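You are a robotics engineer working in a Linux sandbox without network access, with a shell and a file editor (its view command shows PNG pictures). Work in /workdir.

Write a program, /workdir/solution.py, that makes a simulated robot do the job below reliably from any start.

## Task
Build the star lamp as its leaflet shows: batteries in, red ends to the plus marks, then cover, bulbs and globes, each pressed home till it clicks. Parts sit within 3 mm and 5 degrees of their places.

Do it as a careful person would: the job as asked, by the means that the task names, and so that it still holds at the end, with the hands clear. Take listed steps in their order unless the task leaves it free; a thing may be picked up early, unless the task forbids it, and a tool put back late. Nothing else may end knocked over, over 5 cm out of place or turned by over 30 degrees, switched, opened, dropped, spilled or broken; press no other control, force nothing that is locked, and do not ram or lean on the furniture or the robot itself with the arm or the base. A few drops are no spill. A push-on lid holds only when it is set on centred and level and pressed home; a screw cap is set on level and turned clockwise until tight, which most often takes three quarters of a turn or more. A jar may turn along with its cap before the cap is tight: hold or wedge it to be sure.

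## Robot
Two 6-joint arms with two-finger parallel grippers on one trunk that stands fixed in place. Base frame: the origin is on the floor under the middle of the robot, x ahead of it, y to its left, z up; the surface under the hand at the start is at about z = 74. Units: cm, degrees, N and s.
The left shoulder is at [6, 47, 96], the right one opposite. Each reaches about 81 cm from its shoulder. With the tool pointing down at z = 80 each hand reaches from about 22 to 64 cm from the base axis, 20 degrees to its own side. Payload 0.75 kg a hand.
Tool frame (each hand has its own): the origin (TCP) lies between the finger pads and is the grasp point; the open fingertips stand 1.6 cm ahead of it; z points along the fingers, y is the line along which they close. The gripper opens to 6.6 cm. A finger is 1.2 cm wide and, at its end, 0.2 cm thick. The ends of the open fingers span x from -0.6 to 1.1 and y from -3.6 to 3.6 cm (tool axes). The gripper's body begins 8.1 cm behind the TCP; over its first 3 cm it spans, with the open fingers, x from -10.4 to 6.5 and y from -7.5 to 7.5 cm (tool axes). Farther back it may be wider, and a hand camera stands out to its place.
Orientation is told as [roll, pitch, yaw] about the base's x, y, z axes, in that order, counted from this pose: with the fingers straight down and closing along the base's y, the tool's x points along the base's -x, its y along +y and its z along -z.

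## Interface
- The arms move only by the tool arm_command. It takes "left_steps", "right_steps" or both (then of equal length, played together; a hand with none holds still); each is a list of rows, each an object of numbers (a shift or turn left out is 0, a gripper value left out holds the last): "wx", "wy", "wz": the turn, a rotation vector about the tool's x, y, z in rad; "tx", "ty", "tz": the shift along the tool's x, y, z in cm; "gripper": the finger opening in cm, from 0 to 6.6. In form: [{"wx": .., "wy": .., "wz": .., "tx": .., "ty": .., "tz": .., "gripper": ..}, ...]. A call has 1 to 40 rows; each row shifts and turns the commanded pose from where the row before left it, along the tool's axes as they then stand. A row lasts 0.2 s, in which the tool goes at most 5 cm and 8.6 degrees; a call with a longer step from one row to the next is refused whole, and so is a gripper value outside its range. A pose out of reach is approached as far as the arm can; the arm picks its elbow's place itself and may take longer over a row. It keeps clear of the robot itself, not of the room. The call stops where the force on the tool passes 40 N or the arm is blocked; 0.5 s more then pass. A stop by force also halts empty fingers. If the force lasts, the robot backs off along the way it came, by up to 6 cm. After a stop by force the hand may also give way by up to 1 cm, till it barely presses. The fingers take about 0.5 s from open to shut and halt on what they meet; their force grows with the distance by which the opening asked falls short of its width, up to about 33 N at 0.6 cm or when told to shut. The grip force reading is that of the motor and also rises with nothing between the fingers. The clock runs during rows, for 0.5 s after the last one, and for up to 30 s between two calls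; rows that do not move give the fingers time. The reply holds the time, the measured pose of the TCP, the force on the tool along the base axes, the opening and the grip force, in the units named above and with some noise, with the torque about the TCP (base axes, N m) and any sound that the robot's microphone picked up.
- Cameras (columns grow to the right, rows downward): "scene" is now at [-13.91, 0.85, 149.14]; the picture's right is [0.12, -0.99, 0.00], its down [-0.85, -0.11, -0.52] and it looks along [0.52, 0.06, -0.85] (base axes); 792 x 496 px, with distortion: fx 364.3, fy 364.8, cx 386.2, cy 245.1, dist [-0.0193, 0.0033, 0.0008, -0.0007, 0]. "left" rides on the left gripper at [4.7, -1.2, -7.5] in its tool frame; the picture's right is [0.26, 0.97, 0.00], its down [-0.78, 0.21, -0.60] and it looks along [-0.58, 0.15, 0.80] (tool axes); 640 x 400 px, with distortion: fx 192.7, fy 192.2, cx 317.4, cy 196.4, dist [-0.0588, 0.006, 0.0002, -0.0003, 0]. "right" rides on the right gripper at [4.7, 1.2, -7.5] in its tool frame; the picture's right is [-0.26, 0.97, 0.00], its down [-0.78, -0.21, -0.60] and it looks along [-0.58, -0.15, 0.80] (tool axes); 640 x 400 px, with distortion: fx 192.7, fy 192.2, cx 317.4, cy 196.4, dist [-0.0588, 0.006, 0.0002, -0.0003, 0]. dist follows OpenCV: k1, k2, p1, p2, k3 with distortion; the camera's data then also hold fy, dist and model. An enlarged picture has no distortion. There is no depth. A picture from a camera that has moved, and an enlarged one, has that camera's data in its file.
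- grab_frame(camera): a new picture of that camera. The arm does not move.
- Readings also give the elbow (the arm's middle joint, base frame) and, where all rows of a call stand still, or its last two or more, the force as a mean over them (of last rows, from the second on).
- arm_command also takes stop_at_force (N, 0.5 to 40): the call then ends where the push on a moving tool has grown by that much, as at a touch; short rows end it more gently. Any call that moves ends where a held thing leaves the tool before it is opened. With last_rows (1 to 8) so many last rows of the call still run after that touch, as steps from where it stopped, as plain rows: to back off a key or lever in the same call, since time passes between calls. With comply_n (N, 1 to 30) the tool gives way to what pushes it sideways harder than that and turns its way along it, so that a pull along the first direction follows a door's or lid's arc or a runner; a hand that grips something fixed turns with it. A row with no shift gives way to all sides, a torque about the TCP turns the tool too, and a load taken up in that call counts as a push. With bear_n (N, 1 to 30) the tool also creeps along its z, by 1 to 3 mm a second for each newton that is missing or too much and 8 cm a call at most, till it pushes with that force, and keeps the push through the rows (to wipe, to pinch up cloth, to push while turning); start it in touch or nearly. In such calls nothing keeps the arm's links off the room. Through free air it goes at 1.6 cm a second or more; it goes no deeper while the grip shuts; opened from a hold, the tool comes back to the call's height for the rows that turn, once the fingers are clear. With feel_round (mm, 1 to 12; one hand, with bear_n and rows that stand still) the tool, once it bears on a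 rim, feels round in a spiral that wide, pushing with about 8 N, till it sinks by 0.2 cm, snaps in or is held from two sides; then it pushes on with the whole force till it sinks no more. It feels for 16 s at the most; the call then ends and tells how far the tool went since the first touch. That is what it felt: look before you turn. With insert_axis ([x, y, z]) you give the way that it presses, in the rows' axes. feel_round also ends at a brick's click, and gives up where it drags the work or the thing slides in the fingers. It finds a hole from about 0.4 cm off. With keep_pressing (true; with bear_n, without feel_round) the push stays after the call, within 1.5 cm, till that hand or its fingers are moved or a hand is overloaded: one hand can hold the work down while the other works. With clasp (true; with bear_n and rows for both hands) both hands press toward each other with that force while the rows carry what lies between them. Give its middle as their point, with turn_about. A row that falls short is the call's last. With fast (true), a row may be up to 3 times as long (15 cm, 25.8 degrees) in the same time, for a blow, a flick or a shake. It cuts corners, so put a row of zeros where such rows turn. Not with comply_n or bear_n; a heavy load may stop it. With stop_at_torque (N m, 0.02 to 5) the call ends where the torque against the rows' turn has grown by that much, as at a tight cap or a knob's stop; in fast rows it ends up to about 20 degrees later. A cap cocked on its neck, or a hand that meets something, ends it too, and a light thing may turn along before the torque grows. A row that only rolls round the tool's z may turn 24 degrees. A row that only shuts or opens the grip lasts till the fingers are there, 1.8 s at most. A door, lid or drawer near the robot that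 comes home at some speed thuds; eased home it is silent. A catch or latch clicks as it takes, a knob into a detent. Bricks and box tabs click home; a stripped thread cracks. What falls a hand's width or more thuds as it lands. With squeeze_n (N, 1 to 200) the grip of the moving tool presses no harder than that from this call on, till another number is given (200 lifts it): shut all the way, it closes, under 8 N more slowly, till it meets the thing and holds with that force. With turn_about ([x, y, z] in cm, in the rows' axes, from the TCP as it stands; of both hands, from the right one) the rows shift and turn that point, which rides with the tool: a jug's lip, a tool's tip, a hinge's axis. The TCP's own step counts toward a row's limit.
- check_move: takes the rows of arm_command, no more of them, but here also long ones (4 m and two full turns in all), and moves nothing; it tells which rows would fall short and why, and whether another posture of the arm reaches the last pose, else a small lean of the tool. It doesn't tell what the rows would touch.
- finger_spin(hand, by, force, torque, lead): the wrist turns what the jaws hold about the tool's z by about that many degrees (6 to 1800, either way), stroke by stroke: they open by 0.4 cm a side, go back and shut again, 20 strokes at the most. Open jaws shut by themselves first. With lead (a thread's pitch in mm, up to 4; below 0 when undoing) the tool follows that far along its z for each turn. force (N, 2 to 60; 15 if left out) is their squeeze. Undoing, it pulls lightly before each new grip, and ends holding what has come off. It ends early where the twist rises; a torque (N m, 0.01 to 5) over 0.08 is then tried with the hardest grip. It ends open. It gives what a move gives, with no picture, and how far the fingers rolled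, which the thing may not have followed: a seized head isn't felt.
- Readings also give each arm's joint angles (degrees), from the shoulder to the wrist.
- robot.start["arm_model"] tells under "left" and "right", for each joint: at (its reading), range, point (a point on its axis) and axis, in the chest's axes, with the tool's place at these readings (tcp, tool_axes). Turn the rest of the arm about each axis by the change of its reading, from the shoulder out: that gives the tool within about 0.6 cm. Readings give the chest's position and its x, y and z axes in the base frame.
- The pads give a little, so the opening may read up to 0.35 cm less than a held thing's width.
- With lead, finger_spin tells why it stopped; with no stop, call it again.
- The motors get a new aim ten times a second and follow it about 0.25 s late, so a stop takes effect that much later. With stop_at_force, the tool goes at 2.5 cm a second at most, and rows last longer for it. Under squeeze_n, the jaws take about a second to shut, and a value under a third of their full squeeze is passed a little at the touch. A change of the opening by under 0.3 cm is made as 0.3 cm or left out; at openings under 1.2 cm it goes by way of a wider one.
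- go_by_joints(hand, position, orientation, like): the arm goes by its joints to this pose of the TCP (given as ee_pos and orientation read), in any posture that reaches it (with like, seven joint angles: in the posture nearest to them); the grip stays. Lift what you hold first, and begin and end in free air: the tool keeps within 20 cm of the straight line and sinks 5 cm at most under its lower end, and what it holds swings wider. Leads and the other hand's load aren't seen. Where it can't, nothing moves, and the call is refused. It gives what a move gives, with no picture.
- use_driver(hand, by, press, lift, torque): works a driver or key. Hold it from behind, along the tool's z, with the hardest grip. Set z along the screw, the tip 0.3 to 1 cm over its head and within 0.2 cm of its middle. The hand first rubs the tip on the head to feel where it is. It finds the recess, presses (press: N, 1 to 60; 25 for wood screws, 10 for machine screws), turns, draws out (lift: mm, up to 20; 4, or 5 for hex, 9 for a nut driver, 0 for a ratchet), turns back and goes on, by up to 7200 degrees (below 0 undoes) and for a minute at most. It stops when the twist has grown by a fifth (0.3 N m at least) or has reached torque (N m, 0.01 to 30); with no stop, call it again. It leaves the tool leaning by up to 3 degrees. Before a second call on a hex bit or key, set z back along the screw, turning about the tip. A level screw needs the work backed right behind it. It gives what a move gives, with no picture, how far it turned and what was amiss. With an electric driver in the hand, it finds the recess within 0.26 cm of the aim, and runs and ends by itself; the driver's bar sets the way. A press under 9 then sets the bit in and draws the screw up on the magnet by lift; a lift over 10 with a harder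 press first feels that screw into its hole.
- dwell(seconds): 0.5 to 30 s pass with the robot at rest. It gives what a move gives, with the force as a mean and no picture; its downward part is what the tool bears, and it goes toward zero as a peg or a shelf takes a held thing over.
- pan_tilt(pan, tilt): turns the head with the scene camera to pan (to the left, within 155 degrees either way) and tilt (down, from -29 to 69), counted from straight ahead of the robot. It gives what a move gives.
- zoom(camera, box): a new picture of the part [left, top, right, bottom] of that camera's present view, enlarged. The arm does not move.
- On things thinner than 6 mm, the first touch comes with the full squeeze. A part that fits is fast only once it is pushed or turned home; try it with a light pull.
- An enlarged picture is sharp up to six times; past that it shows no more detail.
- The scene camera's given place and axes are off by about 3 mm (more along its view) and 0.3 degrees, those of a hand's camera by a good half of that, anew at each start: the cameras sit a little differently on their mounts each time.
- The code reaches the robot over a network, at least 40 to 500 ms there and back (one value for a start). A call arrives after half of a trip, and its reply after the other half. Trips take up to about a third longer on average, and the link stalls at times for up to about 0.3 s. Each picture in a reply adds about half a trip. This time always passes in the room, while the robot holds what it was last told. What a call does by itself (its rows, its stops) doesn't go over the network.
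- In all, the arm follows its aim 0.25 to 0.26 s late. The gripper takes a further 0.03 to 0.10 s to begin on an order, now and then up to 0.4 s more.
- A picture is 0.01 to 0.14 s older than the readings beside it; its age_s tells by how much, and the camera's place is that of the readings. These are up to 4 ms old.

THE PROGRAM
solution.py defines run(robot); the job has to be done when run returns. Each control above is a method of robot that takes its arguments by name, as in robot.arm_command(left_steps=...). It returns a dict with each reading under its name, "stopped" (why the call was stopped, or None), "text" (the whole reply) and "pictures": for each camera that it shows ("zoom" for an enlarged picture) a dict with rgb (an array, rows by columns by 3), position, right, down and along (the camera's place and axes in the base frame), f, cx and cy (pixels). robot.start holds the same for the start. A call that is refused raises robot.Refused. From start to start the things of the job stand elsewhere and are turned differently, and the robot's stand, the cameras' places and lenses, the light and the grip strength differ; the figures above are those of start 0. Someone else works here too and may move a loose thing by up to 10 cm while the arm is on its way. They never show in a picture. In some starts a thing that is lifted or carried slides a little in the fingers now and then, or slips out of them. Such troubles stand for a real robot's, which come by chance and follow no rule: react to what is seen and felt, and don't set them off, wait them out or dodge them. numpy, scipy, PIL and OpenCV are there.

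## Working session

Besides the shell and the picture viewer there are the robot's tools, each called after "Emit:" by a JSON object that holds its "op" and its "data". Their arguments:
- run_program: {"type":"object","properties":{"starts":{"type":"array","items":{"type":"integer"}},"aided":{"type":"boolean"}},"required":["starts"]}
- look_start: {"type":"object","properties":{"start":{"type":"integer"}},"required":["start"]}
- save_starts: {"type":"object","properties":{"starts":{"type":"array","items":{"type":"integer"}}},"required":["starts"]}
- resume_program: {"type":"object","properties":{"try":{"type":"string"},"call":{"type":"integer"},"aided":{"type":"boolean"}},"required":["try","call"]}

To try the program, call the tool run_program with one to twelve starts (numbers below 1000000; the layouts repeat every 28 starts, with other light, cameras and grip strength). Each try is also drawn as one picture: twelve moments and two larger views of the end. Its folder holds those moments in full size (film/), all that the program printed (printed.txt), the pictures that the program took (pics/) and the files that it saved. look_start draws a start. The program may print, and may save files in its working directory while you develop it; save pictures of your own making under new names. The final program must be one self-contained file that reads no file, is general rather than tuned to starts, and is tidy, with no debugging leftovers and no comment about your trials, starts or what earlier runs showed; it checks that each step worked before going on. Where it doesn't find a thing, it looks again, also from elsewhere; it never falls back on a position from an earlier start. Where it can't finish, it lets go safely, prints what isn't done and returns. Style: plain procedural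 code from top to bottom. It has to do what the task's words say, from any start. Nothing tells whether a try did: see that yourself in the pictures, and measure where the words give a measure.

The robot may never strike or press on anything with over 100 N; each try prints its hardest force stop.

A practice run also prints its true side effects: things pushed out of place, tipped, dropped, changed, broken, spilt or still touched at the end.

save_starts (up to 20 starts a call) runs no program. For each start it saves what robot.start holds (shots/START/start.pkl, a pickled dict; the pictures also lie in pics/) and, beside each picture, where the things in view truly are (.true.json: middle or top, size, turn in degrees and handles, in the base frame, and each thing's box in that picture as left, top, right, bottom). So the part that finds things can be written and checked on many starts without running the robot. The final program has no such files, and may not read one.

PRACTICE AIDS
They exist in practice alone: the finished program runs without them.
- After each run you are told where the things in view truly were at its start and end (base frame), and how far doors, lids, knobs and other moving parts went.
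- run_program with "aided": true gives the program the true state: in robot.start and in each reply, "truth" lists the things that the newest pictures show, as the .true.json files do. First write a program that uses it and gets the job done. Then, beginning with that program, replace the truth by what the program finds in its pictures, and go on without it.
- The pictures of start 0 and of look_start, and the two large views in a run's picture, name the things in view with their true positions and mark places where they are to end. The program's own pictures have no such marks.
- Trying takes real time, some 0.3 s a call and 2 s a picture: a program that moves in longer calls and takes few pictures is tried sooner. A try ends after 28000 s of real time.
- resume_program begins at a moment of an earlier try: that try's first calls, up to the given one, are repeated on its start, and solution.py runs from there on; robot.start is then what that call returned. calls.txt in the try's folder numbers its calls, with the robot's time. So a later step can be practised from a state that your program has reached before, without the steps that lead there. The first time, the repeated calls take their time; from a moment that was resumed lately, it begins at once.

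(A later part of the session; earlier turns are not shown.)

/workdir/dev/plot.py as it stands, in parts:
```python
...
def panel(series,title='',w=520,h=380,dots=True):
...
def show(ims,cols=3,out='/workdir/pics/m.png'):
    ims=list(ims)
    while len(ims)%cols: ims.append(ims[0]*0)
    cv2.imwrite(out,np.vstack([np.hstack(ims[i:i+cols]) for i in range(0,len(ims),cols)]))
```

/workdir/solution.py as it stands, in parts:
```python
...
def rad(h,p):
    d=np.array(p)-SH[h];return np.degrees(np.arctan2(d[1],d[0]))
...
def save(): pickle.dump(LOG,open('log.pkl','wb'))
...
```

```bash
mkdir -p /workdir/dev/src; cd /workdir/dev/src; cat > 10_geometry.py <<'E'
"""Builds the star lamp: batteries, cover, bulbs and globes, each pressed home.

Lengths are in cm, forces in N, angles in radians; poses are 4x4 matrices in the base frame.
"""
from types import SimpleNamespace as Record

import cv2
import numpy as np
from numpy.linalg import inv, norm
from scipy.spatial.transform import Rotation

DEG = np.pi / 180
UP = np.array([0.0, 0.0, 1.0])
world = Record()


class Setback(Exception):
    """A step did not work out and has to be tried afresh."""


# ---------------------------------------------------------------- geometry

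def unit(v):
    return v / np.maximum(norm(v, axis=-1, keepdims=True), 1e-9)


def frame(position=(0, 0, 0), axes=np.eye(3)):
    pose = np.eye(4)
    pose[:3, :3], pose[:3, 3] = axes, position
    return pose


def turn(axis, angle):
    """Poses turned about a coordinate axis, one for each angle."""
    pose = np.tile(np.eye(4), np.shape(angle) + (1, 1))
    i, j = (axis + 1) % 3, (axis + 2) % 3
    pose[..., i, i] = pose[..., j, j] = np.cos(angle)
    pose[..., j, i], pose[..., i, j] = np.sin(angle), -np.sin(angle)
    return pose


def twist(x):
    return frame(x[:3], cv2.Rodrigues(np.array(x[3:6], float))[0])


def untwist(pose):
    return np.r_[pose[:3, 3], Rotation.from_matrix(pose[:3, :3]).as_rotvec()]


def nudged(pose, x):
    """The pose shifted and turned about its own origin, along the outer axes."""
    return frame(pose[:3, 3] + x[:3], twist(x)[:3, :3] @ pose[:3, :3])


def difference(pose, other):
    """The nudge that takes other to pose."""
    return untwist(frame(pose[:3, 3] - other[:3, 3], pose[:3, :3] @ other[:3, :3].T))


def raised(pose, height):
    return frame(UP * height) @ pose


def apply(pose, points):
    return np.asarray(points) @ np.swapaxes(pose[..., :3, :3], -1, -2) + (
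        pose[:3, 3] if pose.ndim == 2 else pose[..., None, :3, 3])


def slope(function, x, step=1e-5):
    """The Jacobian of a function at x."""
    value = function(x)
    return np.stack([(function(x + h) - value) / step for h in np.eye(len(x)) * step], -1)


def lathe(profile, count=32):
    """Points on a body of revolution about z, given as (radius, height) pairs."""
    angles = np.arange(count) * 2 * np.pi / count
    return np.array([[r * np.cos(a), r * np.sin(a), z] for r, z in profile for a in angles])


def rectangle(half_x, half_y, z=0.0):
    return np.array([[half_x, half_y, z], [-half_x, half_y, z], [-half_x, -half_y, z], [half_x, -half_y, z]])


E
cat > 20_arm.py <<'E'
# ---------------------------------------------------------------- arms

LINKS = [(2, (0, 0, 0)), (1, (5.955, 0, 30)), (1, (0, 0, 30)), (2, (0, 0, 0)), (1, (0, 0, 0)), (2, (0, 0, 19.97))]
LOWEST = np.array([-165, -60, 24, -160, 10, -165]) * DEG
HIGHEST = np.array([165, 66, 160, 160, 118, 165]) * DEG
STIFFNESS = np.array([4300, 26500, 22700, 1050, 3700, 1040])      # N cm per radian
REVERSAL = np.array([0.06, 0.15, 0.1, 0.2, 0.2, 0.3]) * DEG       # a step this big takes up a joint's friction
OPEN = 6.6


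def joint_frames(arm, q):
    """The frames of the six joints, then that of the tool."""
    pose, frames = frame(arm.shoulder), []
    for (axis, link), angle in zip(LINKS, np.moveaxis(q, -1, 0)):
        frames.append(pose @ turn(axis, angle))
        pose = frames[-1] @ frame(link)
    return frames + [pose]


def forward(arm, q):
    return joint_frames(arm, q)[-1]


def inverse(arm, pose):
    """Joint angles for tool poses; NaN where they are out of reach."""
    upper, bend = np.hypot(5.955, 30), np.arctan2(5.955, 30)
    wrist = pose[..., :3, 3] - pose[..., :3, 2] * LINKS[5][1][2] - arm.shoulder
    radius, span = norm(wrist[..., :2], axis=-1), norm(wrist, axis=-1)
    with np.errstate(invalid="ignore"):
        lift = np.arccos((upper ** 2 + span ** 2 - 900) / (2 * upper * span))
        fold = np.arccos((upper ** 2 + 900 - span ** 2) / (60 * upper))
    waist = np.arctan2(wrist[..., 1], wrist[..., 0])
    shoulder, elbow = np.arctan2(radius, wrist[..., 2]) - lift - bend, np.pi - fold + bend
    m = turn(1, -shoulder - elbow) @ turn(2, -waist) @ pose
    return np.stack([waist, shoulder, elbow, np.arctan2(m[..., 1, 2], m[..., 0, 2]),
                     np.arccos(np.clip(m[..., 2, 2], -1, 1)), np.arctan2(m[..., 2, 1], -m[..., 2, 0])], -1)


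def joint_errors(arm):
    return world.errors[arm.slot][:6]


def tool(arm):
    """Where the tool truly is."""
    return forward(arm, arm.q + joint_errors(arm))


def joints_for(arm, pose):
    return inverse(arm, pose) - joint_errors(arm)


def take_readings(reply):
    for arm in world.arms:
        axes = Rotation.from_euler("xyz", reply[arm.side + "_orientation"], degrees=True).as_matrix()
        arm.read = frame(reply[arm.side + "_ee_pos"], axes @ np.diag([-1, 1, -1]))
        arm.q = inverse(arm, arm.read)
        arm.width = reply[arm.side + "_width"]
        arm.force = reply[arm.side + "_force"]
    world.clicks += "click" in reply["text"].lower()
    return reply


def friction(arm, q):
    """How far each joint's aim leads it: the middle and the half width of its dead band."""
    reach = norm(forward(arm, q)[:2, 3] - arm.shoulder[:2])
    middle = np.array([0, 0.65 - 0.021 * reach, 0, 0, 0, 0]) * DEG
    return middle + arm.bias, np.array([0.14, 0.75 + 0.008 * reach, 0.3, 0.2, 0.25, 0.2]) * DEG


def send(arm, aims, grip=None):
    """Plays a list of joint aims, a row each, or several where the step is too long for one."""
    rows, last = [], forward(arm, arm.aim)
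    for pose in forward(arm, np.array(aims)):
        whole = difference(pose, last)
        count = int(max(norm(whole[:3]) / 4.8, norm(whole[3:]) / 0.145)) + 1
        for _ in range(count):
            step = last[:3, :3].T @ whole.reshape(2, 3).T / count
            rows.append(dict(zip(("tx", "ty", "tz", "wx", "wy", "wz"), step.T.ravel().round(6).tolist())))
            last = nudged(last, whole / count)
    if grip is not None:
        rows[0]["gripper"] = float(grip)
    for first in range(0, len(rows), 40):
        reply = take_readings(world.robot.arm_command(**{arm.side + "_steps": rows[first:first + 40]}))
        if reply["stopped"]:
            arm.aim = arm.q
            raise Setback(f"the {arm.side} arm was stopped: {reply['stopped']}")
    arm.aim = aims[-1]


def follow(arm, path, grip=None, free=True):
    """Moves along joint angles, leading each joint by its friction, which is learnt in free air."""
    start = last = arm.q
    middle, band = friction(arm, start)
    way, aims = np.clip((arm.aim - start - middle) / band, -1, 1), []
    for q in path:
        way = np.clip(way + (q - last) / REVERSAL, -1, 1)
        middle, band = friction(arm, q)
        aims.append(q + middle + way * band)
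        last = q
    send(arm, aims, grip)
    if free:
        miss = arm.aim - arm.q - middle
        sliding = (np.abs(way) == 1) & (np.abs(arm.q - start) > REVERSAL)
        arm.bias += 0.7 * (miss - np.where(sliding, way * band, np.clip(miss, -band, band)))


def eased(count):
    """Shares of a way that begin and end slowly."""
    share = np.arange(1, count + 1) / count
    return share - 0.11 * np.sin(2 * np.pi * share)


def sweep(arm, first, last, pace=1.0):
    """Rows from one set of joint angles to another."""
    poses = forward(arm, np.linspace(first, last, 9))
    steps = np.array([difference(b, a) for a, b in zip(poses, poses[1:])])
    rows = max(norm(steps[:, :3], axis=1).sum() / 3.2, norm(steps[:, 3:], axis=1).sum() / 0.11) / pace
    return [first + (last - first) * share for share in eased(int(rows) + 2)]


def line(arm, pose, speed):
    """Rows along the straight line to a pose, at about that many cm a second."""
    start = tool(arm)
    whole = difference(pose, start)
    count = int(max(norm(whole[:3]), 10 * norm(whole[3:])) / speed / 0.2) + 1
    path = joints_for(arm, np.array([nudged(start, whole * share) for share in eased(count)]))
    if not (np.abs(np.diff(np.vstack([arm.q, path]), axis=0)) < 0.6).all():
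        raise Setback("a straight move is out of reach")
    return list(path)


def move(arm, pose, speed=6.0, grip=None, free=True):
    follow(arm, line(arm, pose, speed), grip, free)


def settle(arm, pose, within=0.06, tries=4):
    """Corrects the tool's place until it is that near, seen from above."""
    for _ in range(tries):
        miss = difference(pose, tool(arm))
        if norm(miss[:2]) < within and abs(miss[2]) < 3 * within and norm(miss[3:]) < 0.8 * DEG:
            return
        move(arm, raised(pose, -miss[2]) if 0 < miss[2] < 3 * within else pose)


E
cd /workdir; cat > /tmp/t.py <<'E'
import pickle
def ori(az,tilt,roll): return turn(2,az*DEG)@turn(1,(180-tilt)*DEG)@turn(2,roll*DEG)
def run(robot):
    world.robot=robot;world.clicks=0;world.errors=np.zeros(40)
    world.arms=[Record(side=s,slot=slice(12*i,12*i+12),shoulder=np.array([6,47-94*i,96.]),bias=np.zeros(6)) for i,s in enumerate(('left','right'))]
    take_readings(robot.start)
    for a in world.arms: a.aim=a.q
    a=world.arms[0];out=[]
    for p,o in [([52,5,84],(-25,40,10)),([45,30,84],(60,45,0)),([56,-3,84],(-55,40,160)),([40,20,84],(-30,0,70)),([48,4,84],(-45,15,-40)),([55,0,84],(-45,45,0)),([60,32,84],(-15,10,0)),([35,25,84],(-120,42,180))]:
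        T=frame(p)@ori(*o);q=joints_for(a,raised(T,4))
        if not (np.abs(q)<2.9).all(): continue
        row=[]
        def note(h): row.append(difference(tool(a),raised(T,h)))
        follow(a,sweep(a,a.q,q));note(4)
        for h in (1.5,1.5,1.5,1.0,.7,.4,.1): move(a,raised(T,h),3);note(h)
        move(a,raised(T,4));note(4)
        out.append(row)
    np.save('out.npy',out)
E
cat dev/src/10*.py dev/src/20*.py /tmp/t.py > solution.py
```

```text
(no output)
```

Emit:
{"op": "run_program", "data": {"starts": [0,1]}}

```text
start 0: the program ran to its end; ended at 89 s after 63 calls; force stops 0; side effects: none; picture: runs/013_start0/film.png
truly, at the start (base frame, cm): marquee star middle [56.1, 0.0, 76.7], turned -90.0 degrees; green battery middle [33.1, -19.8, 74.7], turned -155.0 degrees; green battery middle [40.9, -12.5, 75.6], turned -15.0 degrees; battery cover middle [43.4, -36.2, 75.9], turned -90.0 degrees; amber bulb middle [49.0, 16.0, 75.6], turned 15.0 degrees; amber bulb middle [37.7, 18.8, 74.6], turned -147.0 degrees; amber bulb middle [41.5, 18.6, 75.5], turned 67.0 degrees; amber bulb middle [50.3, 31.9, 75.5], turned -14.0 degrees; amber bulb middle [44.1, 37.3, 75.5], turned -96.0 degrees; white globe middle [54.8, 32.2, 76.7], turned 39.0 degrees; white globe middle [64.9, 33.2, 76.7], turned 54.0 degrees; white globe middle [61.5, -15.8, 76.7], turned -32.0 degrees; white globe middle [68.7, -24.0, 76.7], turned -53.0 degrees; white globe middle [70.3, -32.2, 76.7], turned 75.0 degrees; star lamp board middle [56.2, 0.0, 74.9], turned -90.0 degrees
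truly, at the end (base frame, cm): marquee star middle [56.1, 0.0, 76.7], turned -90.0 degrees; green battery middle [33.1, -19.8, 74.7], turned -155.0 degrees; green battery middle [40.9, -12.5, 75.6], turned -15.0 degrees; battery cover middle [43.4, -36.2, 75.9], turned -90.0 degrees; amber bulb middle [49.0, 16.0, 75.6], turned 15.0 degrees; amber bulb middle [37.7, 18.8, 74.6], turned -147.0 degrees; amber bulb middle [41.5, 18.6, 75.5], turned 67.0 degrees; amber bulb middle [50.3, 31.9, 75.5], turned -14.0 degrees; white globe middle [54.8, 32.2, 76.7], turned 39.0 degrees; white globe middle [64.9, 33.2, 76.7], turned 54.0 degrees; white globe middle [61.5, -15.8, 76.7], turned -32.0 degrees; white globe middle [68.7, -24.0, 76.7], turned -53.0 degrees; white globe middle [70.3, -32.2, 76.7], turned 75.0 degrees; star lamp board middle [56.2, 0.0, 74.9], turned -90.0 degrees

start 1: the program ran to its end; ended at 88 s after 63 calls; force stops 0; side effects: none; picture: runs/013_start1/film.png
truly, at the start (base frame, cm): marquee star middle [56.1, 0.0, 76.7], turned -90.0 degrees; green battery middle [40.0, -14.0, 75.6], turned 83.0 degrees; green battery middle [22.9, -8.4, 74.7], turned 10.0 degrees; battery cover middle [49.2, -31.9, 75.9], turned -132.0 degrees; amber bulb middle [35.1, 19.5, 74.6], turned -119.0 degrees; amber bulb middle [40.0, 32.5, 75.5], turned -27.0 degrees; amber bulb middle [42.5, 20.0, 75.5], turned 122.0 degrees; amber bulb middle [49.8, 35.2, 75.5], turned -33.0 degrees; amber bulb middle [50.8, 29.5, 75.5], turned -20.0 degrees; white globe middle [56.8, 23.8, 76.7], turned 163.0 degrees; white globe middle [68.1, 24.0, 76.7], turned -37.0 degrees; white globe middle [56.1, -23.5, 76.7], turned -172.0 degrees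; white globe middle [70.6, -29.0, 76.7], turned -170.0 degrees; white globe middle [64.1, -35.8, 76.7], turned 28.0 degrees; star lamp board middle [56.2, 0.0, 74.9], turned -90.0 degrees
truly, at the end (base frame, cm): marquee star middle [56.1, 0.0, 76.7], turned -90.0 degrees; green battery middle [40.0, -14.0, 75.6], turned 83.0 degrees; green battery middle [22.9, -8.4, 74.7], turned 10.0 degrees; battery cover middle [49.2, -31.9, 75.9], turned -132.0 degrees; amber bulb middle [35.1, 19.5, 74.6], turned -119.0 degrees; amber bulb middle [40.0, 32.5, 75.5], turned -27.0 degrees; amber bulb middle [42.5, 20.0, 75.5], turned 122.0 degrees; amber bulb middle [49.8, 35.2, 75.5], turned -33.0 degrees; amber bulb middle [50.8, 29.5, 75.5], turned -20.0 degrees; white globe middle [56.8, 23.8, 76.7], turned 163.0 degrees; white globe middle [68.1, 24.0, 76.7], turned -37.0 degrees; white globe middle [56.1, -23.5, 76.7], turned -172.0 degrees; white globe middle [70.6, -29.0, 76.7], turned -170.0 degrees; white globe middle [64.1, -35.8, 76.7], turned 28.0 degrees; star lamp board middle [56.2, 0.0, 74.9], turned -90.0 degrees
```

```bash
cd /workdir; python3 -c "
import numpy as np
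np.set_printoptions(precision=2,suppress=True,linewidth=170)
for s in(0,1):
    d=np.load(f'runs/013_start{s}/out.npy')
    print('lat\n',np.linalg.norm(d[...,:2],axis=-1));print('z\n',d[...,2]);print('rot',np.degrees(np.linalg.norm(d[...,3:],axis=-1)).mean(0))
"
```

```text
lat
 [[0.2  0.21 0.03 0.1  0.14 0.06 0.07 0.05 0.15]
 [0.18 0.09 0.06 0.1  0.07 0.06 0.04 0.04 0.1 ]
 [0.21 0.09 0.24 0.1  0.2  0.02 0.09 0.07 0.2 ]
 [0.1  0.2  0.18 0.19 0.15 0.07 0.03 0.13 0.08]
 [0.07 0.08 0.08 0.15 0.04 0.04 0.1  0.09 0.15]
 [0.13 0.11 0.1  0.06 0.07 0.13 0.03 0.02 0.19]
 [0.07 0.1  0.05 0.16 0.11 0.11 0.13 0.04 0.22]]
z
 [[-0.16  0.1  -0.07 -0.21 -0.02  0.12  0.01 -0.07 -0.11]
 [-0.06  0.01 -0.06 -0.21  0.14 -0.01  0.05  0.06 -0.11]
 [-0.03  0.05 -0.23 -0.13  0.23  0.05  0.    0.01 -0.08]
 [ 0.07  0.12 -0.03 -0.18  0.31  0.11 -0.2   0.11 -0.26]
 [ 0.31  0.14  0.07 -0.1  -0.02  0.02  0.12  0.04 -0.33]
 [-0.32  0.21 -0.04 -0.06  0.06 -0.04  0.04  0.06 -0.26]
 [ 0.16 -0.14 -0.18  0.01  0.11 -0.02  0.03  0.02 -0.04]]
rot [0.59 0.42 0.41 0.32 0.28 0.21 0.22 0.29 0.51]
lat
 [[0.04 0.16 0.01 0.04 0.18 0.24 0.18 0.09 0.17]
 [0.49 0.13 0.22 0.04 0.02 0.06 0.04 0.12 0.12]
 [0.06 0.05 0.06 0.04 0.14 0.05 0.08 0.13 0.18]
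 [0.42 0.19 0.11 0.06 0.07 0.08 0.08 0.1  0.37]
 [0.09 0.13 0.09 0.21 0.18 0.04 0.05 0.17 0.06]
 [0.29 0.25 0.18 0.05 0.06 0.09 0.06 0.18 0.1 ]
 [0.16 0.15 0.07 0.08 0.02 0.04 0.03 0.03 0.16]]
z
 [[ 0.13  0.22  0.   -0.01  0.25 -0.17 -0.18 -0.02 -0.06]
 [ 0.06  0.05 -0.14 -0.14  0.15 -0.12 -0.04 -0.12 -0.02]
 [ 0.13  0.04 -0.02 -0.1   0.02  0.11  0.08 -0.09 -0.14]
 [ 0.05  0.09 -0.09 -0.11  0.12 -0.04 -0.05 -0.17 -0.32]
 [ 0.3   0.17  0.09 -0.16 -0.29 -0.06 -0.06  0.3  -0.04]
 [-0.35  0.18  0.06 -0.1  -0.14 -0.18 -0.09 -0.34  0.09]
 [ 0.21  0.    0.01 -0.01 -0.05 -0.01 -0.02 -0.03 -0.16]]
rot [0.6  0.32 0.27 0.32 0.39 0.26 0.21 0.31 0.38]
```

```bash
cd /workdir; cat > /tmp/t.py <<'E'
import pickle
def ori(az,tilt,roll): return turn(2,az*DEG)@turn(1,(180-tilt)*DEG)@turn(2,roll*DEG)
def run(robot):
    world.robot=robot;world.clicks=0;world.errors=np.zeros(40)
    world.arms=[Record(side=s,slot=slice(12*i,12*i+12),shoulder=np.array([6,47-94*i,96.]),bias=np.zeros(6)) for i,s in enumerate(('left','right'))]
    take_readings(robot.start)
    for a in world.arms: a.aim=a.q
    a=world.arms[0];out=[]
    T=frame([52,5,82])@ori(-25,40,10)
    for k,(n,dz,rot) in enumerate([(1,.1,0),(1,.2,0),(1,.3,0),(1,.5,0),(5,.1,0),(3,.2,0),(1,.2,.0005),(1,.2,.002),(1,.2,.006)]):
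        follow(a,sweep(a,a.q,joints_for(a,raised(T,10))))
        move(a,raised(T,8));move(a,raised(T,7.5))
        d=T[:3,:3].T@[0,0,-dz]
        for i in range(12):
            row=dict(tx=d[0],ty=d[1],tz=d[2],wz=rot*(-1)**i)
            take_readings(robot.arm_command(left_steps=[row]*n))
            out.append(np.r_[k,difference(tool(a),raised(T,7.5-n*dz*(i+1)))])
        a.aim=inverse(a,raised(forward(a,a.aim),-12*n*dz))
    np.save('out.npy',out)
E
cat dev/src/10*.py dev/src/20*.py /tmp/t.py > solution.py
```

```text
(no output)
```

Emit:
{"op": "run_program", "data": {"starts": [1]}}

```text
start 1: the program ran to its end; ended at 135 s after 135 calls; force stops 0; side effects: none; picture: runs/014_start1/film.png
truly, at the start (base frame, cm): marquee star middle [56.1, 0.0, 76.7], turned -90.0 degrees; green battery middle [40.0, -14.0, 75.6], turned 83.0 degrees; green battery middle [22.9, -8.4, 74.7], turned 10.0 degrees; battery cover middle [49.2, -31.9, 75.9], turned -132.0 degrees; amber bulb middle [35.1, 19.5, 74.6], turned -119.0 degrees; amber bulb middle [40.0, 32.5, 75.5], turned -27.0 degrees; amber bulb middle [42.5, 20.0, 75.5], turned 122.0 degrees; amber bulb middle [49.8, 35.2, 75.5], turned -33.0 degrees; amber bulb middle [50.8, 29.5, 75.5], turned -20.0 degrees; white globe middle [56.8, 23.8, 76.7], turned 163.0 degrees; white globe middle [68.1, 24.0, 76.7], turned -37.0 degrees; white globe middle [56.1, -23.5, 76.7], turned -172.0 degrees; white globe middle [70.6, -29.0, 76.7], turned -170.0 degrees; white globe middle [64.1, -35.8, 76.7], turned 28.0 degrees; star lamp board middle [56.2, 0.0, 74.9], turned -90.0 degrees
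truly, at the end (base frame, cm): marquee star middle [56.1, 0.0, 76.7], turned -90.0 degrees; green battery middle [40.0, -14.0, 75.6], turned 83.0 degrees; green battery middle [22.9, -8.4, 74.7], turned 10.0 degrees; battery cover middle [49.2, -31.9, 75.9], turned -132.0 degrees; amber bulb middle [35.1, 19.5, 74.6], turned -119.0 degrees; amber bulb middle [40.0, 32.5, 75.5], turned -27.0 degrees; amber bulb middle [42.5, 20.0, 75.5], turned 122.0 degrees; amber bulb middle [49.8, 35.2, 75.5], turned -33.0 degrees; amber bulb middle [50.8, 29.5, 75.5], turned -20.0 degrees; white globe middle [56.8, 23.8, 76.7], turned 163.0 degrees; white globe middle [68.1, 24.0, 76.7], turned -37.0 degrees; white globe middle [56.1, -23.5, 76.7], turned -172.0 degrees; white globe middle [70.6, -29.0, 76.7], turned -170.0 degrees; white globe middle [64.1, -35.8, 76.7], turned 28.0 degrees; star lamp board middle [56.2, 0.0, 74.9], turned -90.0 degrees; star lamp leaflet middle [83.3, 0.0, 87.3], turned -90.0 degrees
```

```bash
cd /workdir; python3 -c "
import sys;sys.path.insert(0,'dev')
from plot import *
d=np.load('runs/014_start1/out.npy');n=np.arange(len(d))
show([panel([(n,d[:,1+j]) for j in range(3)],'xyz',w=1500,h=330),panel([(n,d[:,4+j]*57.3) for j in range(3)],'rot',w=1500,h=300)],1)
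"
```

```text
(no output)
```

View /workdir/pics/m.png

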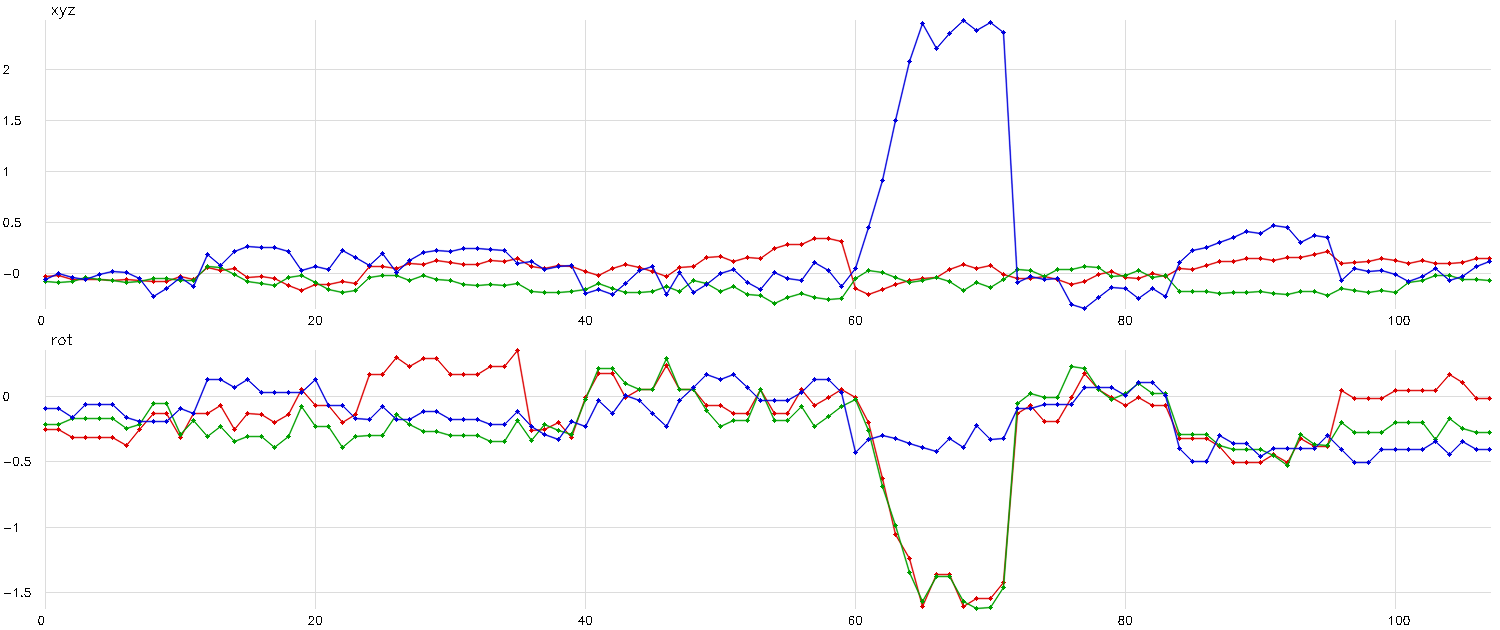

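```bash
cd /workdir; cat > /tmp/t.py <<'E'
import pickle
def ori(az,tilt,roll): return turn(2,az*DEG)@turn(1,(180-tilt)*DEG)@turn(2,roll*DEG)
def run(robot):
    world.robot=robot;world.clicks=0;world.errors=np.zeros(40)
    world.arms=[Record(side=s,slot=slice(12*i,12*i+12),shoulder=np.array([6,47-94*i,96.]),bias=np.zeros(6)) for i,s in enumerate(('left','right'))]
    take_readings(robot.start)
    for a in world.arms: a.aim=a.q
    a=world.arms[0];out=[];rng=np.random.default_rng(int(a.q[0]*1e4)%1000)
    for p,o in [([52,5,82],(-25,40,10)),([56,-3,82],(-55,40,160)),([40,20,82],(-30,0,70)),([48,4,82],(-45,15,-40)),([55,0,82],(-45,45,0))]:
      T0=frame(p)@ori(*o)
      if not (np.abs(joints_for(a,raised(T0,4)))<2.9).all(): continue
      for v in range(4):
        follow(a,sweep(a,a.q,joints_for(a,raised(T0,5))))
        move(a,raised(T0,2.2),4)
        T=nudged(T0,np.r_[rng.normal(0,.15,2),0,0,0,0]);move(a,raised(T,1.4),4);row=[difference(tool(a),raised(T,1.4))]
        for i in range(6):
            h=1.2-.2*i;e=difference(raised(T,h),tool(a));e[2]=-.2
            if v<2:
                d=np.r_[e[:2]*(1,1.6)[v],e[2],0,0,0]
                send(a,[inverse(a,nudged(forward(a,a.aim),d))])
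            else:
                e[3:]=0
                dq=joints_for(a,nudged(tool(a),e))-a.q
                if i==0:
                    m,b=friction(a,a.q);way=np.clip((a.aim-a.q-m)/b,-1,1)
                new=np.clip(way+dq/(REVERSAL*(1,2.5)[v-2]),-1,1);new[1]=way[1]=1
                send(a,[a.aim+dq+(new-way)*b]);way=new
            row.append(difference(tool(a),raised(T,h)))
        out.append(row)
    np.save('out.npy',out)
E
cat dev/src/10*.py dev/src/20*.py /tmp/t.py > solution.py
```

```text
(no output)
```

Emit:
{"op": "run_program", "data": {"starts": [1,2]}}

```text
start 1: the program ran to its end; ended at 151 s after 144 calls; force stops 0; side effects: none; picture: runs/015_start1/film.png
truly, at the start (base frame, cm): marquee star middle [56.1, 0.0, 76.7], turned -90.0 degrees; green battery middle [40.0, -14.0, 75.6], turned 83.0 degrees; green battery middle [22.9, -8.4, 74.7], turned 10.0 degrees; battery cover middle [49.2, -31.9, 75.9], turned -132.0 degrees; amber bulb middle [35.1, 19.5, 74.6], turned -119.0 degrees; amber bulb middle [40.0, 32.5, 75.5], turned -27.0 degrees; amber bulb middle [42.5, 20.0, 75.5], turned 122.0 degrees; amber bulb middle [49.8, 35.2, 75.5], turned -33.0 degrees; amber bulb middle [50.8, 29.5, 75.5], turned -20.0 degrees; white globe middle [56.8, 23.8, 76.7], turned 163.0 degrees; white globe middle [68.1, 24.0, 76.7], turned -37.0 degrees; white globe middle [56.1, -23.5, 76.7], turned -172.0 degrees; white globe middle [70.6, -29.0, 76.7], turned -170.0 degrees; white globe middle [64.1, -35.8, 76.7], turned 28.0 degrees; star lamp board middle [56.2, 0.0, 74.9], turned -90.0 degrees
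truly, at the end (base frame, cm): marquee star middle [56.1, 0.0, 76.7], turned -90.0 degrees; green battery middle [40.0, -14.0, 75.6], turned 83.0 degrees; green battery middle [22.9, -8.4, 74.7], turned 10.0 degrees; battery cover middle [49.2, -31.9, 75.9], turned -132.0 degrees; amber bulb middle [35.1, 19.5, 74.6], turned -119.0 degrees; amber bulb middle [40.0, 32.5, 75.5], turned -27.0 degrees; amber bulb middle [42.5, 20.0, 75.5], turned 122.0 degrees; amber bulb middle [49.8, 35.2, 75.5], turned -33.0 degrees; amber bulb middle [50.8, 29.5, 75.5], turned -20.0 degrees; white globe middle [56.8, 23.8, 76.7], turned 163.0 degrees; white globe middle [68.1, 24.0, 76.7], turned -37.0 degrees; white globe middle [56.1, -23.5, 76.7], turned -172.0 degrees; white globe middle [70.6, -29.0, 76.7], turned -170.0 degrees; white globe middle [64.1, -35.8, 76.7], turned 28.0 degrees; star lamp board middle [56.2, 0.0, 74.9], turned -90.0 degrees; star lamp leaflet middle [83.3, 0.0, 87.3], turned -90.0 degrees

start 2: the program ran to its end; ended at 147 s after 144 calls; force stops 0; side effects: none; picture: runs/015_start2/film.png
truly, at the start (base frame, cm): marquee star middle [56.1, -5.0, 76.7], turned -90.0 degrees; green battery middle [48.3, -43.4, 75.6], turned -107.0 degrees; green battery middle [34.7, -26.6, 74.7], turned 49.0 degrees; battery cover middle [48.1, -34.9, 75.9], turned -77.0 degrees; amber bulb middle [30.6, -16.9, 74.7], turned 17.0 degrees; amber bulb middle [49.7, 28.2, 75.5], turned -80.0 degrees; amber bulb middle [41.5, 14.4, 75.6], turned 43.0 degrees; amber bulb middle [46.0, 26.4, 75.5], turned -1.0 degrees; amber bulb middle [42.2, 26.4, 75.6], turned 67.0 degrees; white globe middle [64.5, 22.2, 76.7], turned -138.0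 degrees; white globe middle [58.6, 26.2, 76.7], turned 123.0 degrees; white globe middle [64.9, -37.8, 76.7], turned 49.0 degrees; white globe middle [56.6, -41.3, 76.7], turned -71.0 degrees; white globe middle [67.7, -25.4, 76.7], turned -90.0 degrees; star lamp board middle [56.2, -5.0, 74.9], turned -90.0 degrees
truly, at the end (base frame, cm): marquee star middle [56.1, -5.0, 76.7], turned -90.0 degrees; green battery middle [48.3, -43.4, 75.6], turned -107.0 degrees; green battery middle [34.7, -26.6, 74.7], turned 49.0 degrees; battery cover middle [48.1, -34.9, 75.9], turned -77.0 degrees; amber bulb middle [30.6, -16.9, 74.7], turned 17.0 degrees; amber bulb middle [49.7, 28.2, 75.5], turned -80.0 degrees; amber bulb middle [41.5, 14.4, 75.6], turned 43.0 degrees; amber bulb middle [46.0, 26.4, 75.5], turned -1.0 degrees; amber bulb middle [42.2, 26.4, 75.6], turned 67.0 degrees; white globe middle [64.5, 22.2, 76.7], turned -138.0 degrees; white globe middle [58.6, 26.2, 76.7], turned 123.0 degrees; white globe middle [64.9, -37.8, 76.7], turned 49.0 degrees; white globe middle [56.6, -41.3, 76.7], turned -71.0 degrees; white globe middle [67.7, -25.4, 76.7], turned -90.0 degrees; star lamp board middle [56.2, -5.0, 74.9], turned -90.0 degrees; star lamp leaflet middle [83.3, -5.0, 87.3], turned -90.0 degrees
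```

```bash
cd /workdir; python3 -c "
import numpy as np
np.set_printoptions(precision=3,suppress=True,linewidth=170)
d=np.concatenate([np.load(f'runs/015_start{s}/out.npy') for s in(1,2)])
for v in range(4):
    e=d[v::4];l=np.linalg.norm(e[...,:2],axis=-1);print(v,'rms',np.sqrt((l**2).mean(0)),'max',l.max(0),'z',np.abs(e[:,-1,2]).max())
"
```

```text
0 rms [0.094 0.082 0.112 0.136 0.126 0.117 0.123] max [0.142 0.153 0.188 0.258 0.221 0.173 0.178] z 0.5800000000000267
1 rms [0.095 0.111 0.139 0.119 0.107 0.151 0.124] max [0.159 0.19  0.259 0.188 0.147 0.228 0.216] z 0.44000000000001194
2 rms [0.138 0.168 0.097 0.125 0.116 0.097 0.1  ] max [0.26  0.336 0.163 0.211 0.184 0.14  0.129] z 0.11999999999999034
3 rms [0.128 0.136 0.095 0.103 0.126 0.113 0.126] max [0.19  0.292 0.168 0.154 0.203 0.151 0.246] z 0.18999999999999773
```

```bash
cd /workdir; ls -l --time-style=full-iso runs/015_start*/ | awk '{print $7,$9}'; ls -l --time-style=full-iso solution.py; python3 -c "
import numpy as np
np.set_printoptions(precision=2,suppress=True,linewidth=190)
d=np.concatenate([np.load(f'runs/015_start{s}/out.npy') for s in(1,2)])
for v in (0,2):
  for e in d[v::4]: print(v,'x',e[:,0],'y',e[:,1],'z',e[:,2])
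"
```

```text
 
 
00:00:00.000000000 calls.txt
16:12:53.433187628 film
00:00:00.000000000 film.png
16:12:43.050244241 out.npy
16:10:02.125205399 pics
16:10:02.097975749 printed.txt
16:10:01.534236716 solution.py
 
 
 
00:00:00.000000000 calls.txt
16:12:49.941187481 film
00:00:00.000000000 film.png
16:12:39.631247946 out.npy
16:10:02.587102099 pics
16:10:02.554979746 printed.txt
16:10:02.062422984 solution.py
-rw-r--r-- 1 agent agent 10126 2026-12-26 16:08:49.076070810 +0000 solution.py
0 x [-0.04 -0.06  0.    0.01  0.   -0.06 -0.12] y [-0.07 -0.09  0.04  0.08  0.13  0.14  0.1 ] z [-0.04 -0.1  -0.1   0.   -0.03 -0.26 -0.38]
0 x [-0.07  0.02  0.02 -0.02 -0.07 -0.12 -0.06] y [-0.12 -0.    0.11  0.15  0.18  0.13  0.02] z [-0.08 -0.01 -0.01 -0.11 -0.21 -0.33 -0.32]
0 x [-0.06 -0.02 -0.02  0.08  0.04 -0.01 -0.02] y [-0.09 -0.07  0.01 -0.06  0.02  0.14  0.18] z [-0.16 -0.07 -0.11 -0.    0.01 -0.15 -0.19]
0 x [ 0.07  0.09  0.07  0.02 -0.13 -0.01 -0.05] y [ 0.06  0.13  0.18  0.15  0.18  0.01 -0.03] z [ 0.09 -0.   -0.13 -0.18 -0.52 -0.52 -0.58]
0 x [-0.04 -0.01 -0.01 -0.06 -0.08 -0.08 -0.14] y [ 0.01 -0.02 -0.01  0.01  0.01  0.02  0.02] z [-0.07 -0.02 -0.03 -0.13 -0.21 -0.19 -0.41]
0 x [-0.13  0.05  0.14  0.21  0.01  0.02  0.01] y [ 0.03 -0.04 -0.09 -0.15  0.02  0.03  0.05] z [-0.03 -0.07  0.07  0.19  0.1   0.22  0.25]
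0 x [-0.01 -0.04 -0.01  0.   -0.05 -0.06 -0.08] y [ 0.04  0.04 -0.07 -0.11 -0.04 -0.    0.01] z [-0.06 -0.18 -0.03  0.03  0.01 -0.02  0.04]
0 x [-0.05 -0.06 -0.13 -0.06 -0.02  0.04  0.13] y [ 0.01 -0.01  0.02 -0.03 -0.11 -0.15 -0.11] z [-0.14 -0.04 -0.2  -0.26 -0.23 -0.03  0.18]
2 x [-0.16 -0.17  0.01  0.19 -0.01 -0.01 -0.05] y [-0.07 -0.07 -0.   -0.1   0.11  0.01 -0.08] z [ 0.03 -0.09 -0.04  0.26  0.02  0.01 -0.05]
2 x [ 0.    0.07  0.07  0.01 -0.02 -0.07 -0.13] y [-0.1   0.1   0.11 -0.01 -0.01 -0.02  0.03] z [ 0.17  0.16  0.13  0.08  0.03 -0.01 -0.01]
2 x [ 0.16 -0.25 -0.01  0.09  0.15  0.04 -0.08] y [-0.2   0.23  0.05  0.03 -0.1  -0.09  0.03] z [ 0.28 -0.62  0.1   0.08  0.09  0.1  -0.03]
2 x [-0.08  0.04  0.06 -0.05  0.08  0.13  0.03] y [ 0.11  0.07  0.02 -0.17 -0.09  0.03  0.04] z [-0.21 -0.21 -0.14 -0.21 -0.1  -0.02  0.01]
2 x [-0.04  0.02  0.12 -0.07 -0.07  0.07  0.11] y [ 0.03 -0.01 -0.11 -0.02  0.08 -0.05 -0.05] z [-0.09 -0.06  0.03 -0.13 -0.12 -0.11  0.04]
2 x [-0.03  0.16 -0.11 -0.05  0.1  -0.09 -0.02] y [-0.05 -0.16  0.07  0.01 -0.1   0.11  0.12] z [-0.04  0.12 -0.06 -0.05 -0.03 -0.08 -0.12]
2 x [ 0.   -0.02  0.04 -0.06  0.08  0.02 -0.07] y [ 0.12  0.02 -0.07 -0.1   0.05  0.11 -0.09] z [-0.03 -0.14 -0.05 -0.09 -0.08 -0.1  -0.1 ]
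2 x [-0.02 -0.03  0.01 -0.06  0.08  0.04  0.04] y [-0.03 -0.05 -0.06  0.13  0.01  0.01 -0.03] z [-0.03 -0.17  0.   -0.09 -0.03 -0.09  0.01]
```

```bash
cd /workdir; cat > /tmp/t.py <<'E'
import pickle
def ori(az,tilt,roll): return turn(2,az*DEG)@turn(1,(180-tilt)*DEG)@turn(2,roll*DEG)
def run(robot):
    world.robot=robot;world.clicks=0;world.errors=np.zeros(40)
    world.arms=[Record(side=s,slot=slice(12*i,12*i+12),shoulder=np.array([6,47-94*i,96.]),bias=np.zeros(6)) for i,s in enumerate(('left','right'))]
    take_readings(robot.start)
    for a in world.arms: a.aim=a.q
    a=world.arms[0];out=[]
    T=frame([52,5,82])@ori(-42.4,40,0);rad=turn(2,-42.4*DEG)[:3,:3]
    follow(a,sweep(a,a.q,joints_for(a,raised(T,12))));move(a,raised(T,9));move(a,raised(T,8.5))
    T=tool(a);c=np.zeros(3)
    for v,n in [((0,.06,0),1),((0,-.06,0),1),((0,.06,0),3),((0,-.06,0),3),((.06,0,0),1),((-.06,0,0),1),((0,.06,-.15),1),((0,-.06,-.15),1),((.06,0,-.15),1),((-.06,0,-.15),1)]:
        d=T[:3,:3].T@rad@v/n
        for i in range(14):
            take_readings(robot.arm_command(left_steps=[dict(tx=d[0],ty=d[1],tz=d[2])]*n));c+=v
            out.append(np.r_[c,rad.T@difference(tool(a),T)[:3]])
    np.save('out.npy',out)
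E
cat dev/src/10*.py dev/src/20*.py /tmp/t.py > solution.py
```

```text
(no output)
```

Emit:
{"op": "run_program", "data": {"starts": [1]}}

```text
start 1: the program ran to its end; ended at 134 s after 143 calls; force stops 0; side effects: none; picture: runs/016_start1/film.png
truly, at the start (base frame, cm): marquee star middle [56.1, 0.0, 76.7], turned -90.0 degrees; green battery middle [40.0, -14.0, 75.6], turned 83.0 degrees; green battery middle [22.9, -8.4, 74.7], turned 10.0 degrees; battery cover middle [49.2, -31.9, 75.9], turned -132.0 degrees; amber bulb middle [35.1, 19.5, 74.6], turned -119.0 degrees; amber bulb middle [40.0, 32.5, 75.5], turned -27.0 degrees; amber bulb middle [42.5, 20.0, 75.5], turned 122.0 degrees; amber bulb middle [49.8, 35.2, 75.5], turned -33.0 degrees; amber bulb middle [50.8, 29.5, 75.5], turned -20.0 degrees; white globe middle [56.8, 23.8, 76.7], turned 163.0 degrees; white globe middle [68.1, 24.0, 76.7], turned -37.0 degrees; white globe middle [56.1, -23.5, 76.7], turned -172.0 degrees; white globe middle [70.6, -29.0, 76.7], turned -170.0 degrees; white globe middle [64.1, -35.8, 76.7], turned 28.0 degrees; star lamp board middle [56.2, 0.0, 74.9], turned -90.0 degrees
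truly, at the end (base frame, cm): marquee star middle [56.1, 0.0, 76.7], turned -90.0 degrees; green battery middle [40.0, -14.0, 75.6], turned 83.0 degrees; green battery middle [22.9, -8.4, 74.7], turned 10.0 degrees; battery cover middle [49.2, -31.9, 75.9], turned -132.0 degrees; amber bulb middle [35.1, 19.5, 74.6], turned -119.0 degrees; amber bulb middle [40.0, 32.5, 75.5], turned -27.0 degrees; amber bulb middle [42.5, 20.0, 75.5], turned 122.0 degrees; amber bulb middle [49.8, 35.2, 75.5], turned -33.0 degrees; amber bulb middle [50.8, 29.5, 75.5], turned -20.0 degrees; white globe middle [56.8, 23.8, 76.7], turned 163.0 degrees; white globe middle [68.1, 24.0, 76.7], turned -37.0 degrees; white globe middle [56.1, -23.5, 76.7], turned -172.0 degrees; white globe middle [70.6, -29.0, 76.7], turned -170.0 degrees; white globe middle [64.1, -35.8, 76.7], turned 28.0 degrees; star lamp board middle [56.2, 0.0, 74.9], turned -90.0 degrees; star lamp leaflet middle [83.3, 0.0, 87.3], turned -90.0 degrees
```

```bash
cd /workdir; python3 -c "
import sys;sys.path.insert(0,'dev')
from plot import *
d=np.load('runs/016_start1/out.npy');n=np.arange(len(d))
show([panel([(n,d[:,j]) for j in (0,3,1,4)],'radial cmd/meas, tangential cmd/meas',w=1500,h=480),panel([(n,d[:,5]-d[:,2])],'z err',w=1500,h=200)],1)
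"
```

```text
(no output)
```

View /workdir/pics/m.png

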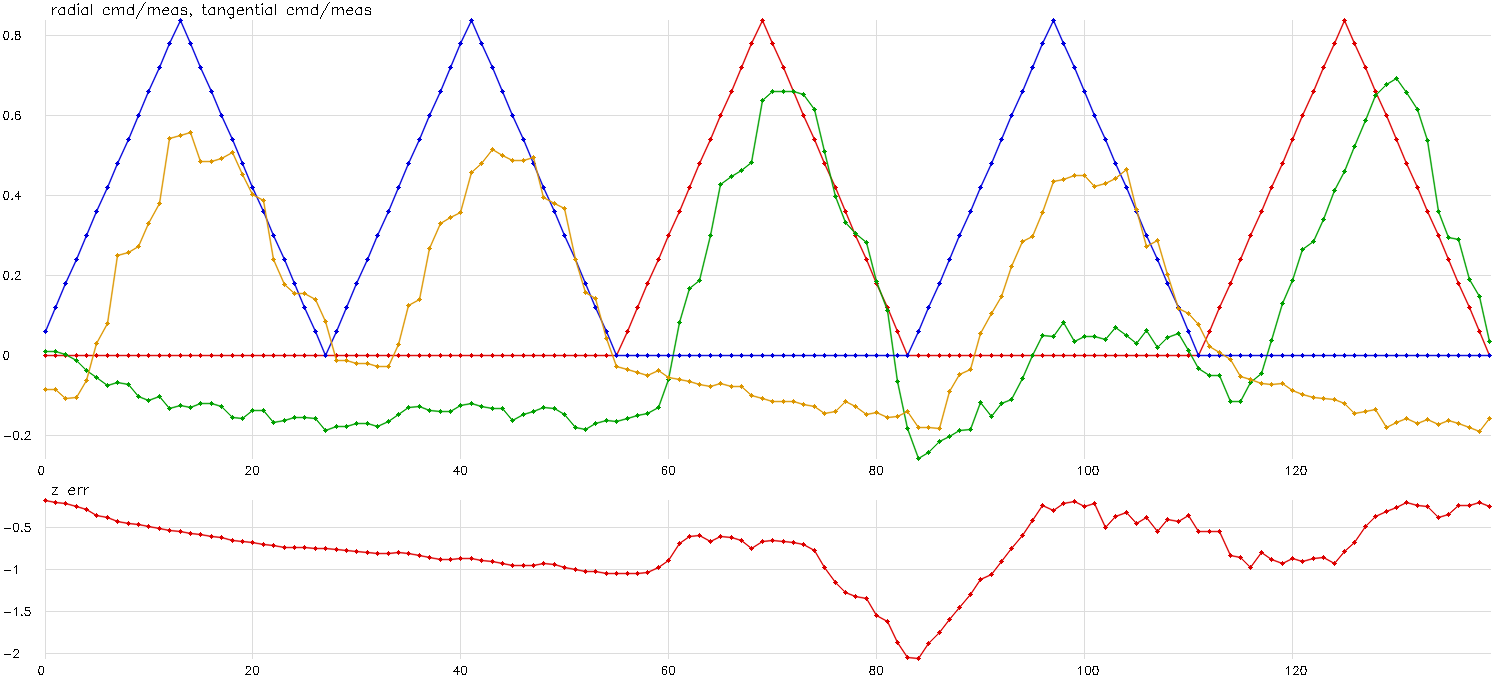

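```bash
cd /workdir; cat > /tmp/t.py <<'E'
import pickle
def ori(az,tilt,roll): return turn(2,az*DEG)@turn(1,(180-tilt)*DEG)@turn(2,roll*DEG)
def run(robot):
    world.robot=robot;world.clicks=0;world.errors=np.zeros(40)
    world.arms=[Record(side=s,slot=slice(12*i,12*i+12),shoulder=np.array([6,47-94*i,96.]),bias=np.zeros(6)) for i,s in enumerate(('left','right'))]
    take_readings(robot.start)
    for a in world.arms: a.aim=a.q
    a=world.arms[0];out=[];rng=np.random.default_rng(int(a.q[0]*1e4)%1000)
    for p,o in [([52,5,82],(-25,40,10)),([56,-3,82],(-55,40,150)),([40,20,82],(-30,0,70)),([48,4,82],(-45,15,-40)),([55,0,82],(-45,45,0))]:
      T0=frame(p)@ori(*o)
      if not (np.abs(joints_for(a,raised(T0,4)))<2.9).all(): continue
      for v in range(3):
        follow(a,sweep(a,a.q,joints_for(a,raised(T0,5))))
        move(a,raised(T0,2.6),4)
        T=nudged(T0,np.r_[rng.normal(0,.15,2),0,0,0,0]);move(a,raised(T,1.5),4);row=[np.r_[difference(tool(a),raised(T,1.4)),a.q,a.aim]]
        m,b=friction(a,a.q);way=np.clip((a.aim-a.q-m)/b,-1,1)
        for i in range(7):
            h=1.2-.2*i;e=difference(raised(T,h),tool(a))
            J=slope(lambda q:forward(a,q)[:3,3],a.q)
            dz=inverse(a,raised(forward(a,a.aim),-.15*(v>0)))-a.aim
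            w=np.zeros(6);w[3:5]=np.linalg.solve(J[:2,3:5],e[:2])
            new=np.clip(way+(w+dz)/(REVERSAL*(1,1,2.5)[v]),-1,1);new[[0,1,2,5]]=way[[0,1,2,5]]
            send(a,[a.aim+dz+w+(new-way)*b]);way=new
            row.append(np.r_[difference(tool(a),raised(T,h)),a.q,a.aim])
        out.append(row)
    np.save('out.npy',out)
E
cat dev/src/10*.py dev/src/20*.py /tmp/t.py > solution.py
```

```text
(no output)
```

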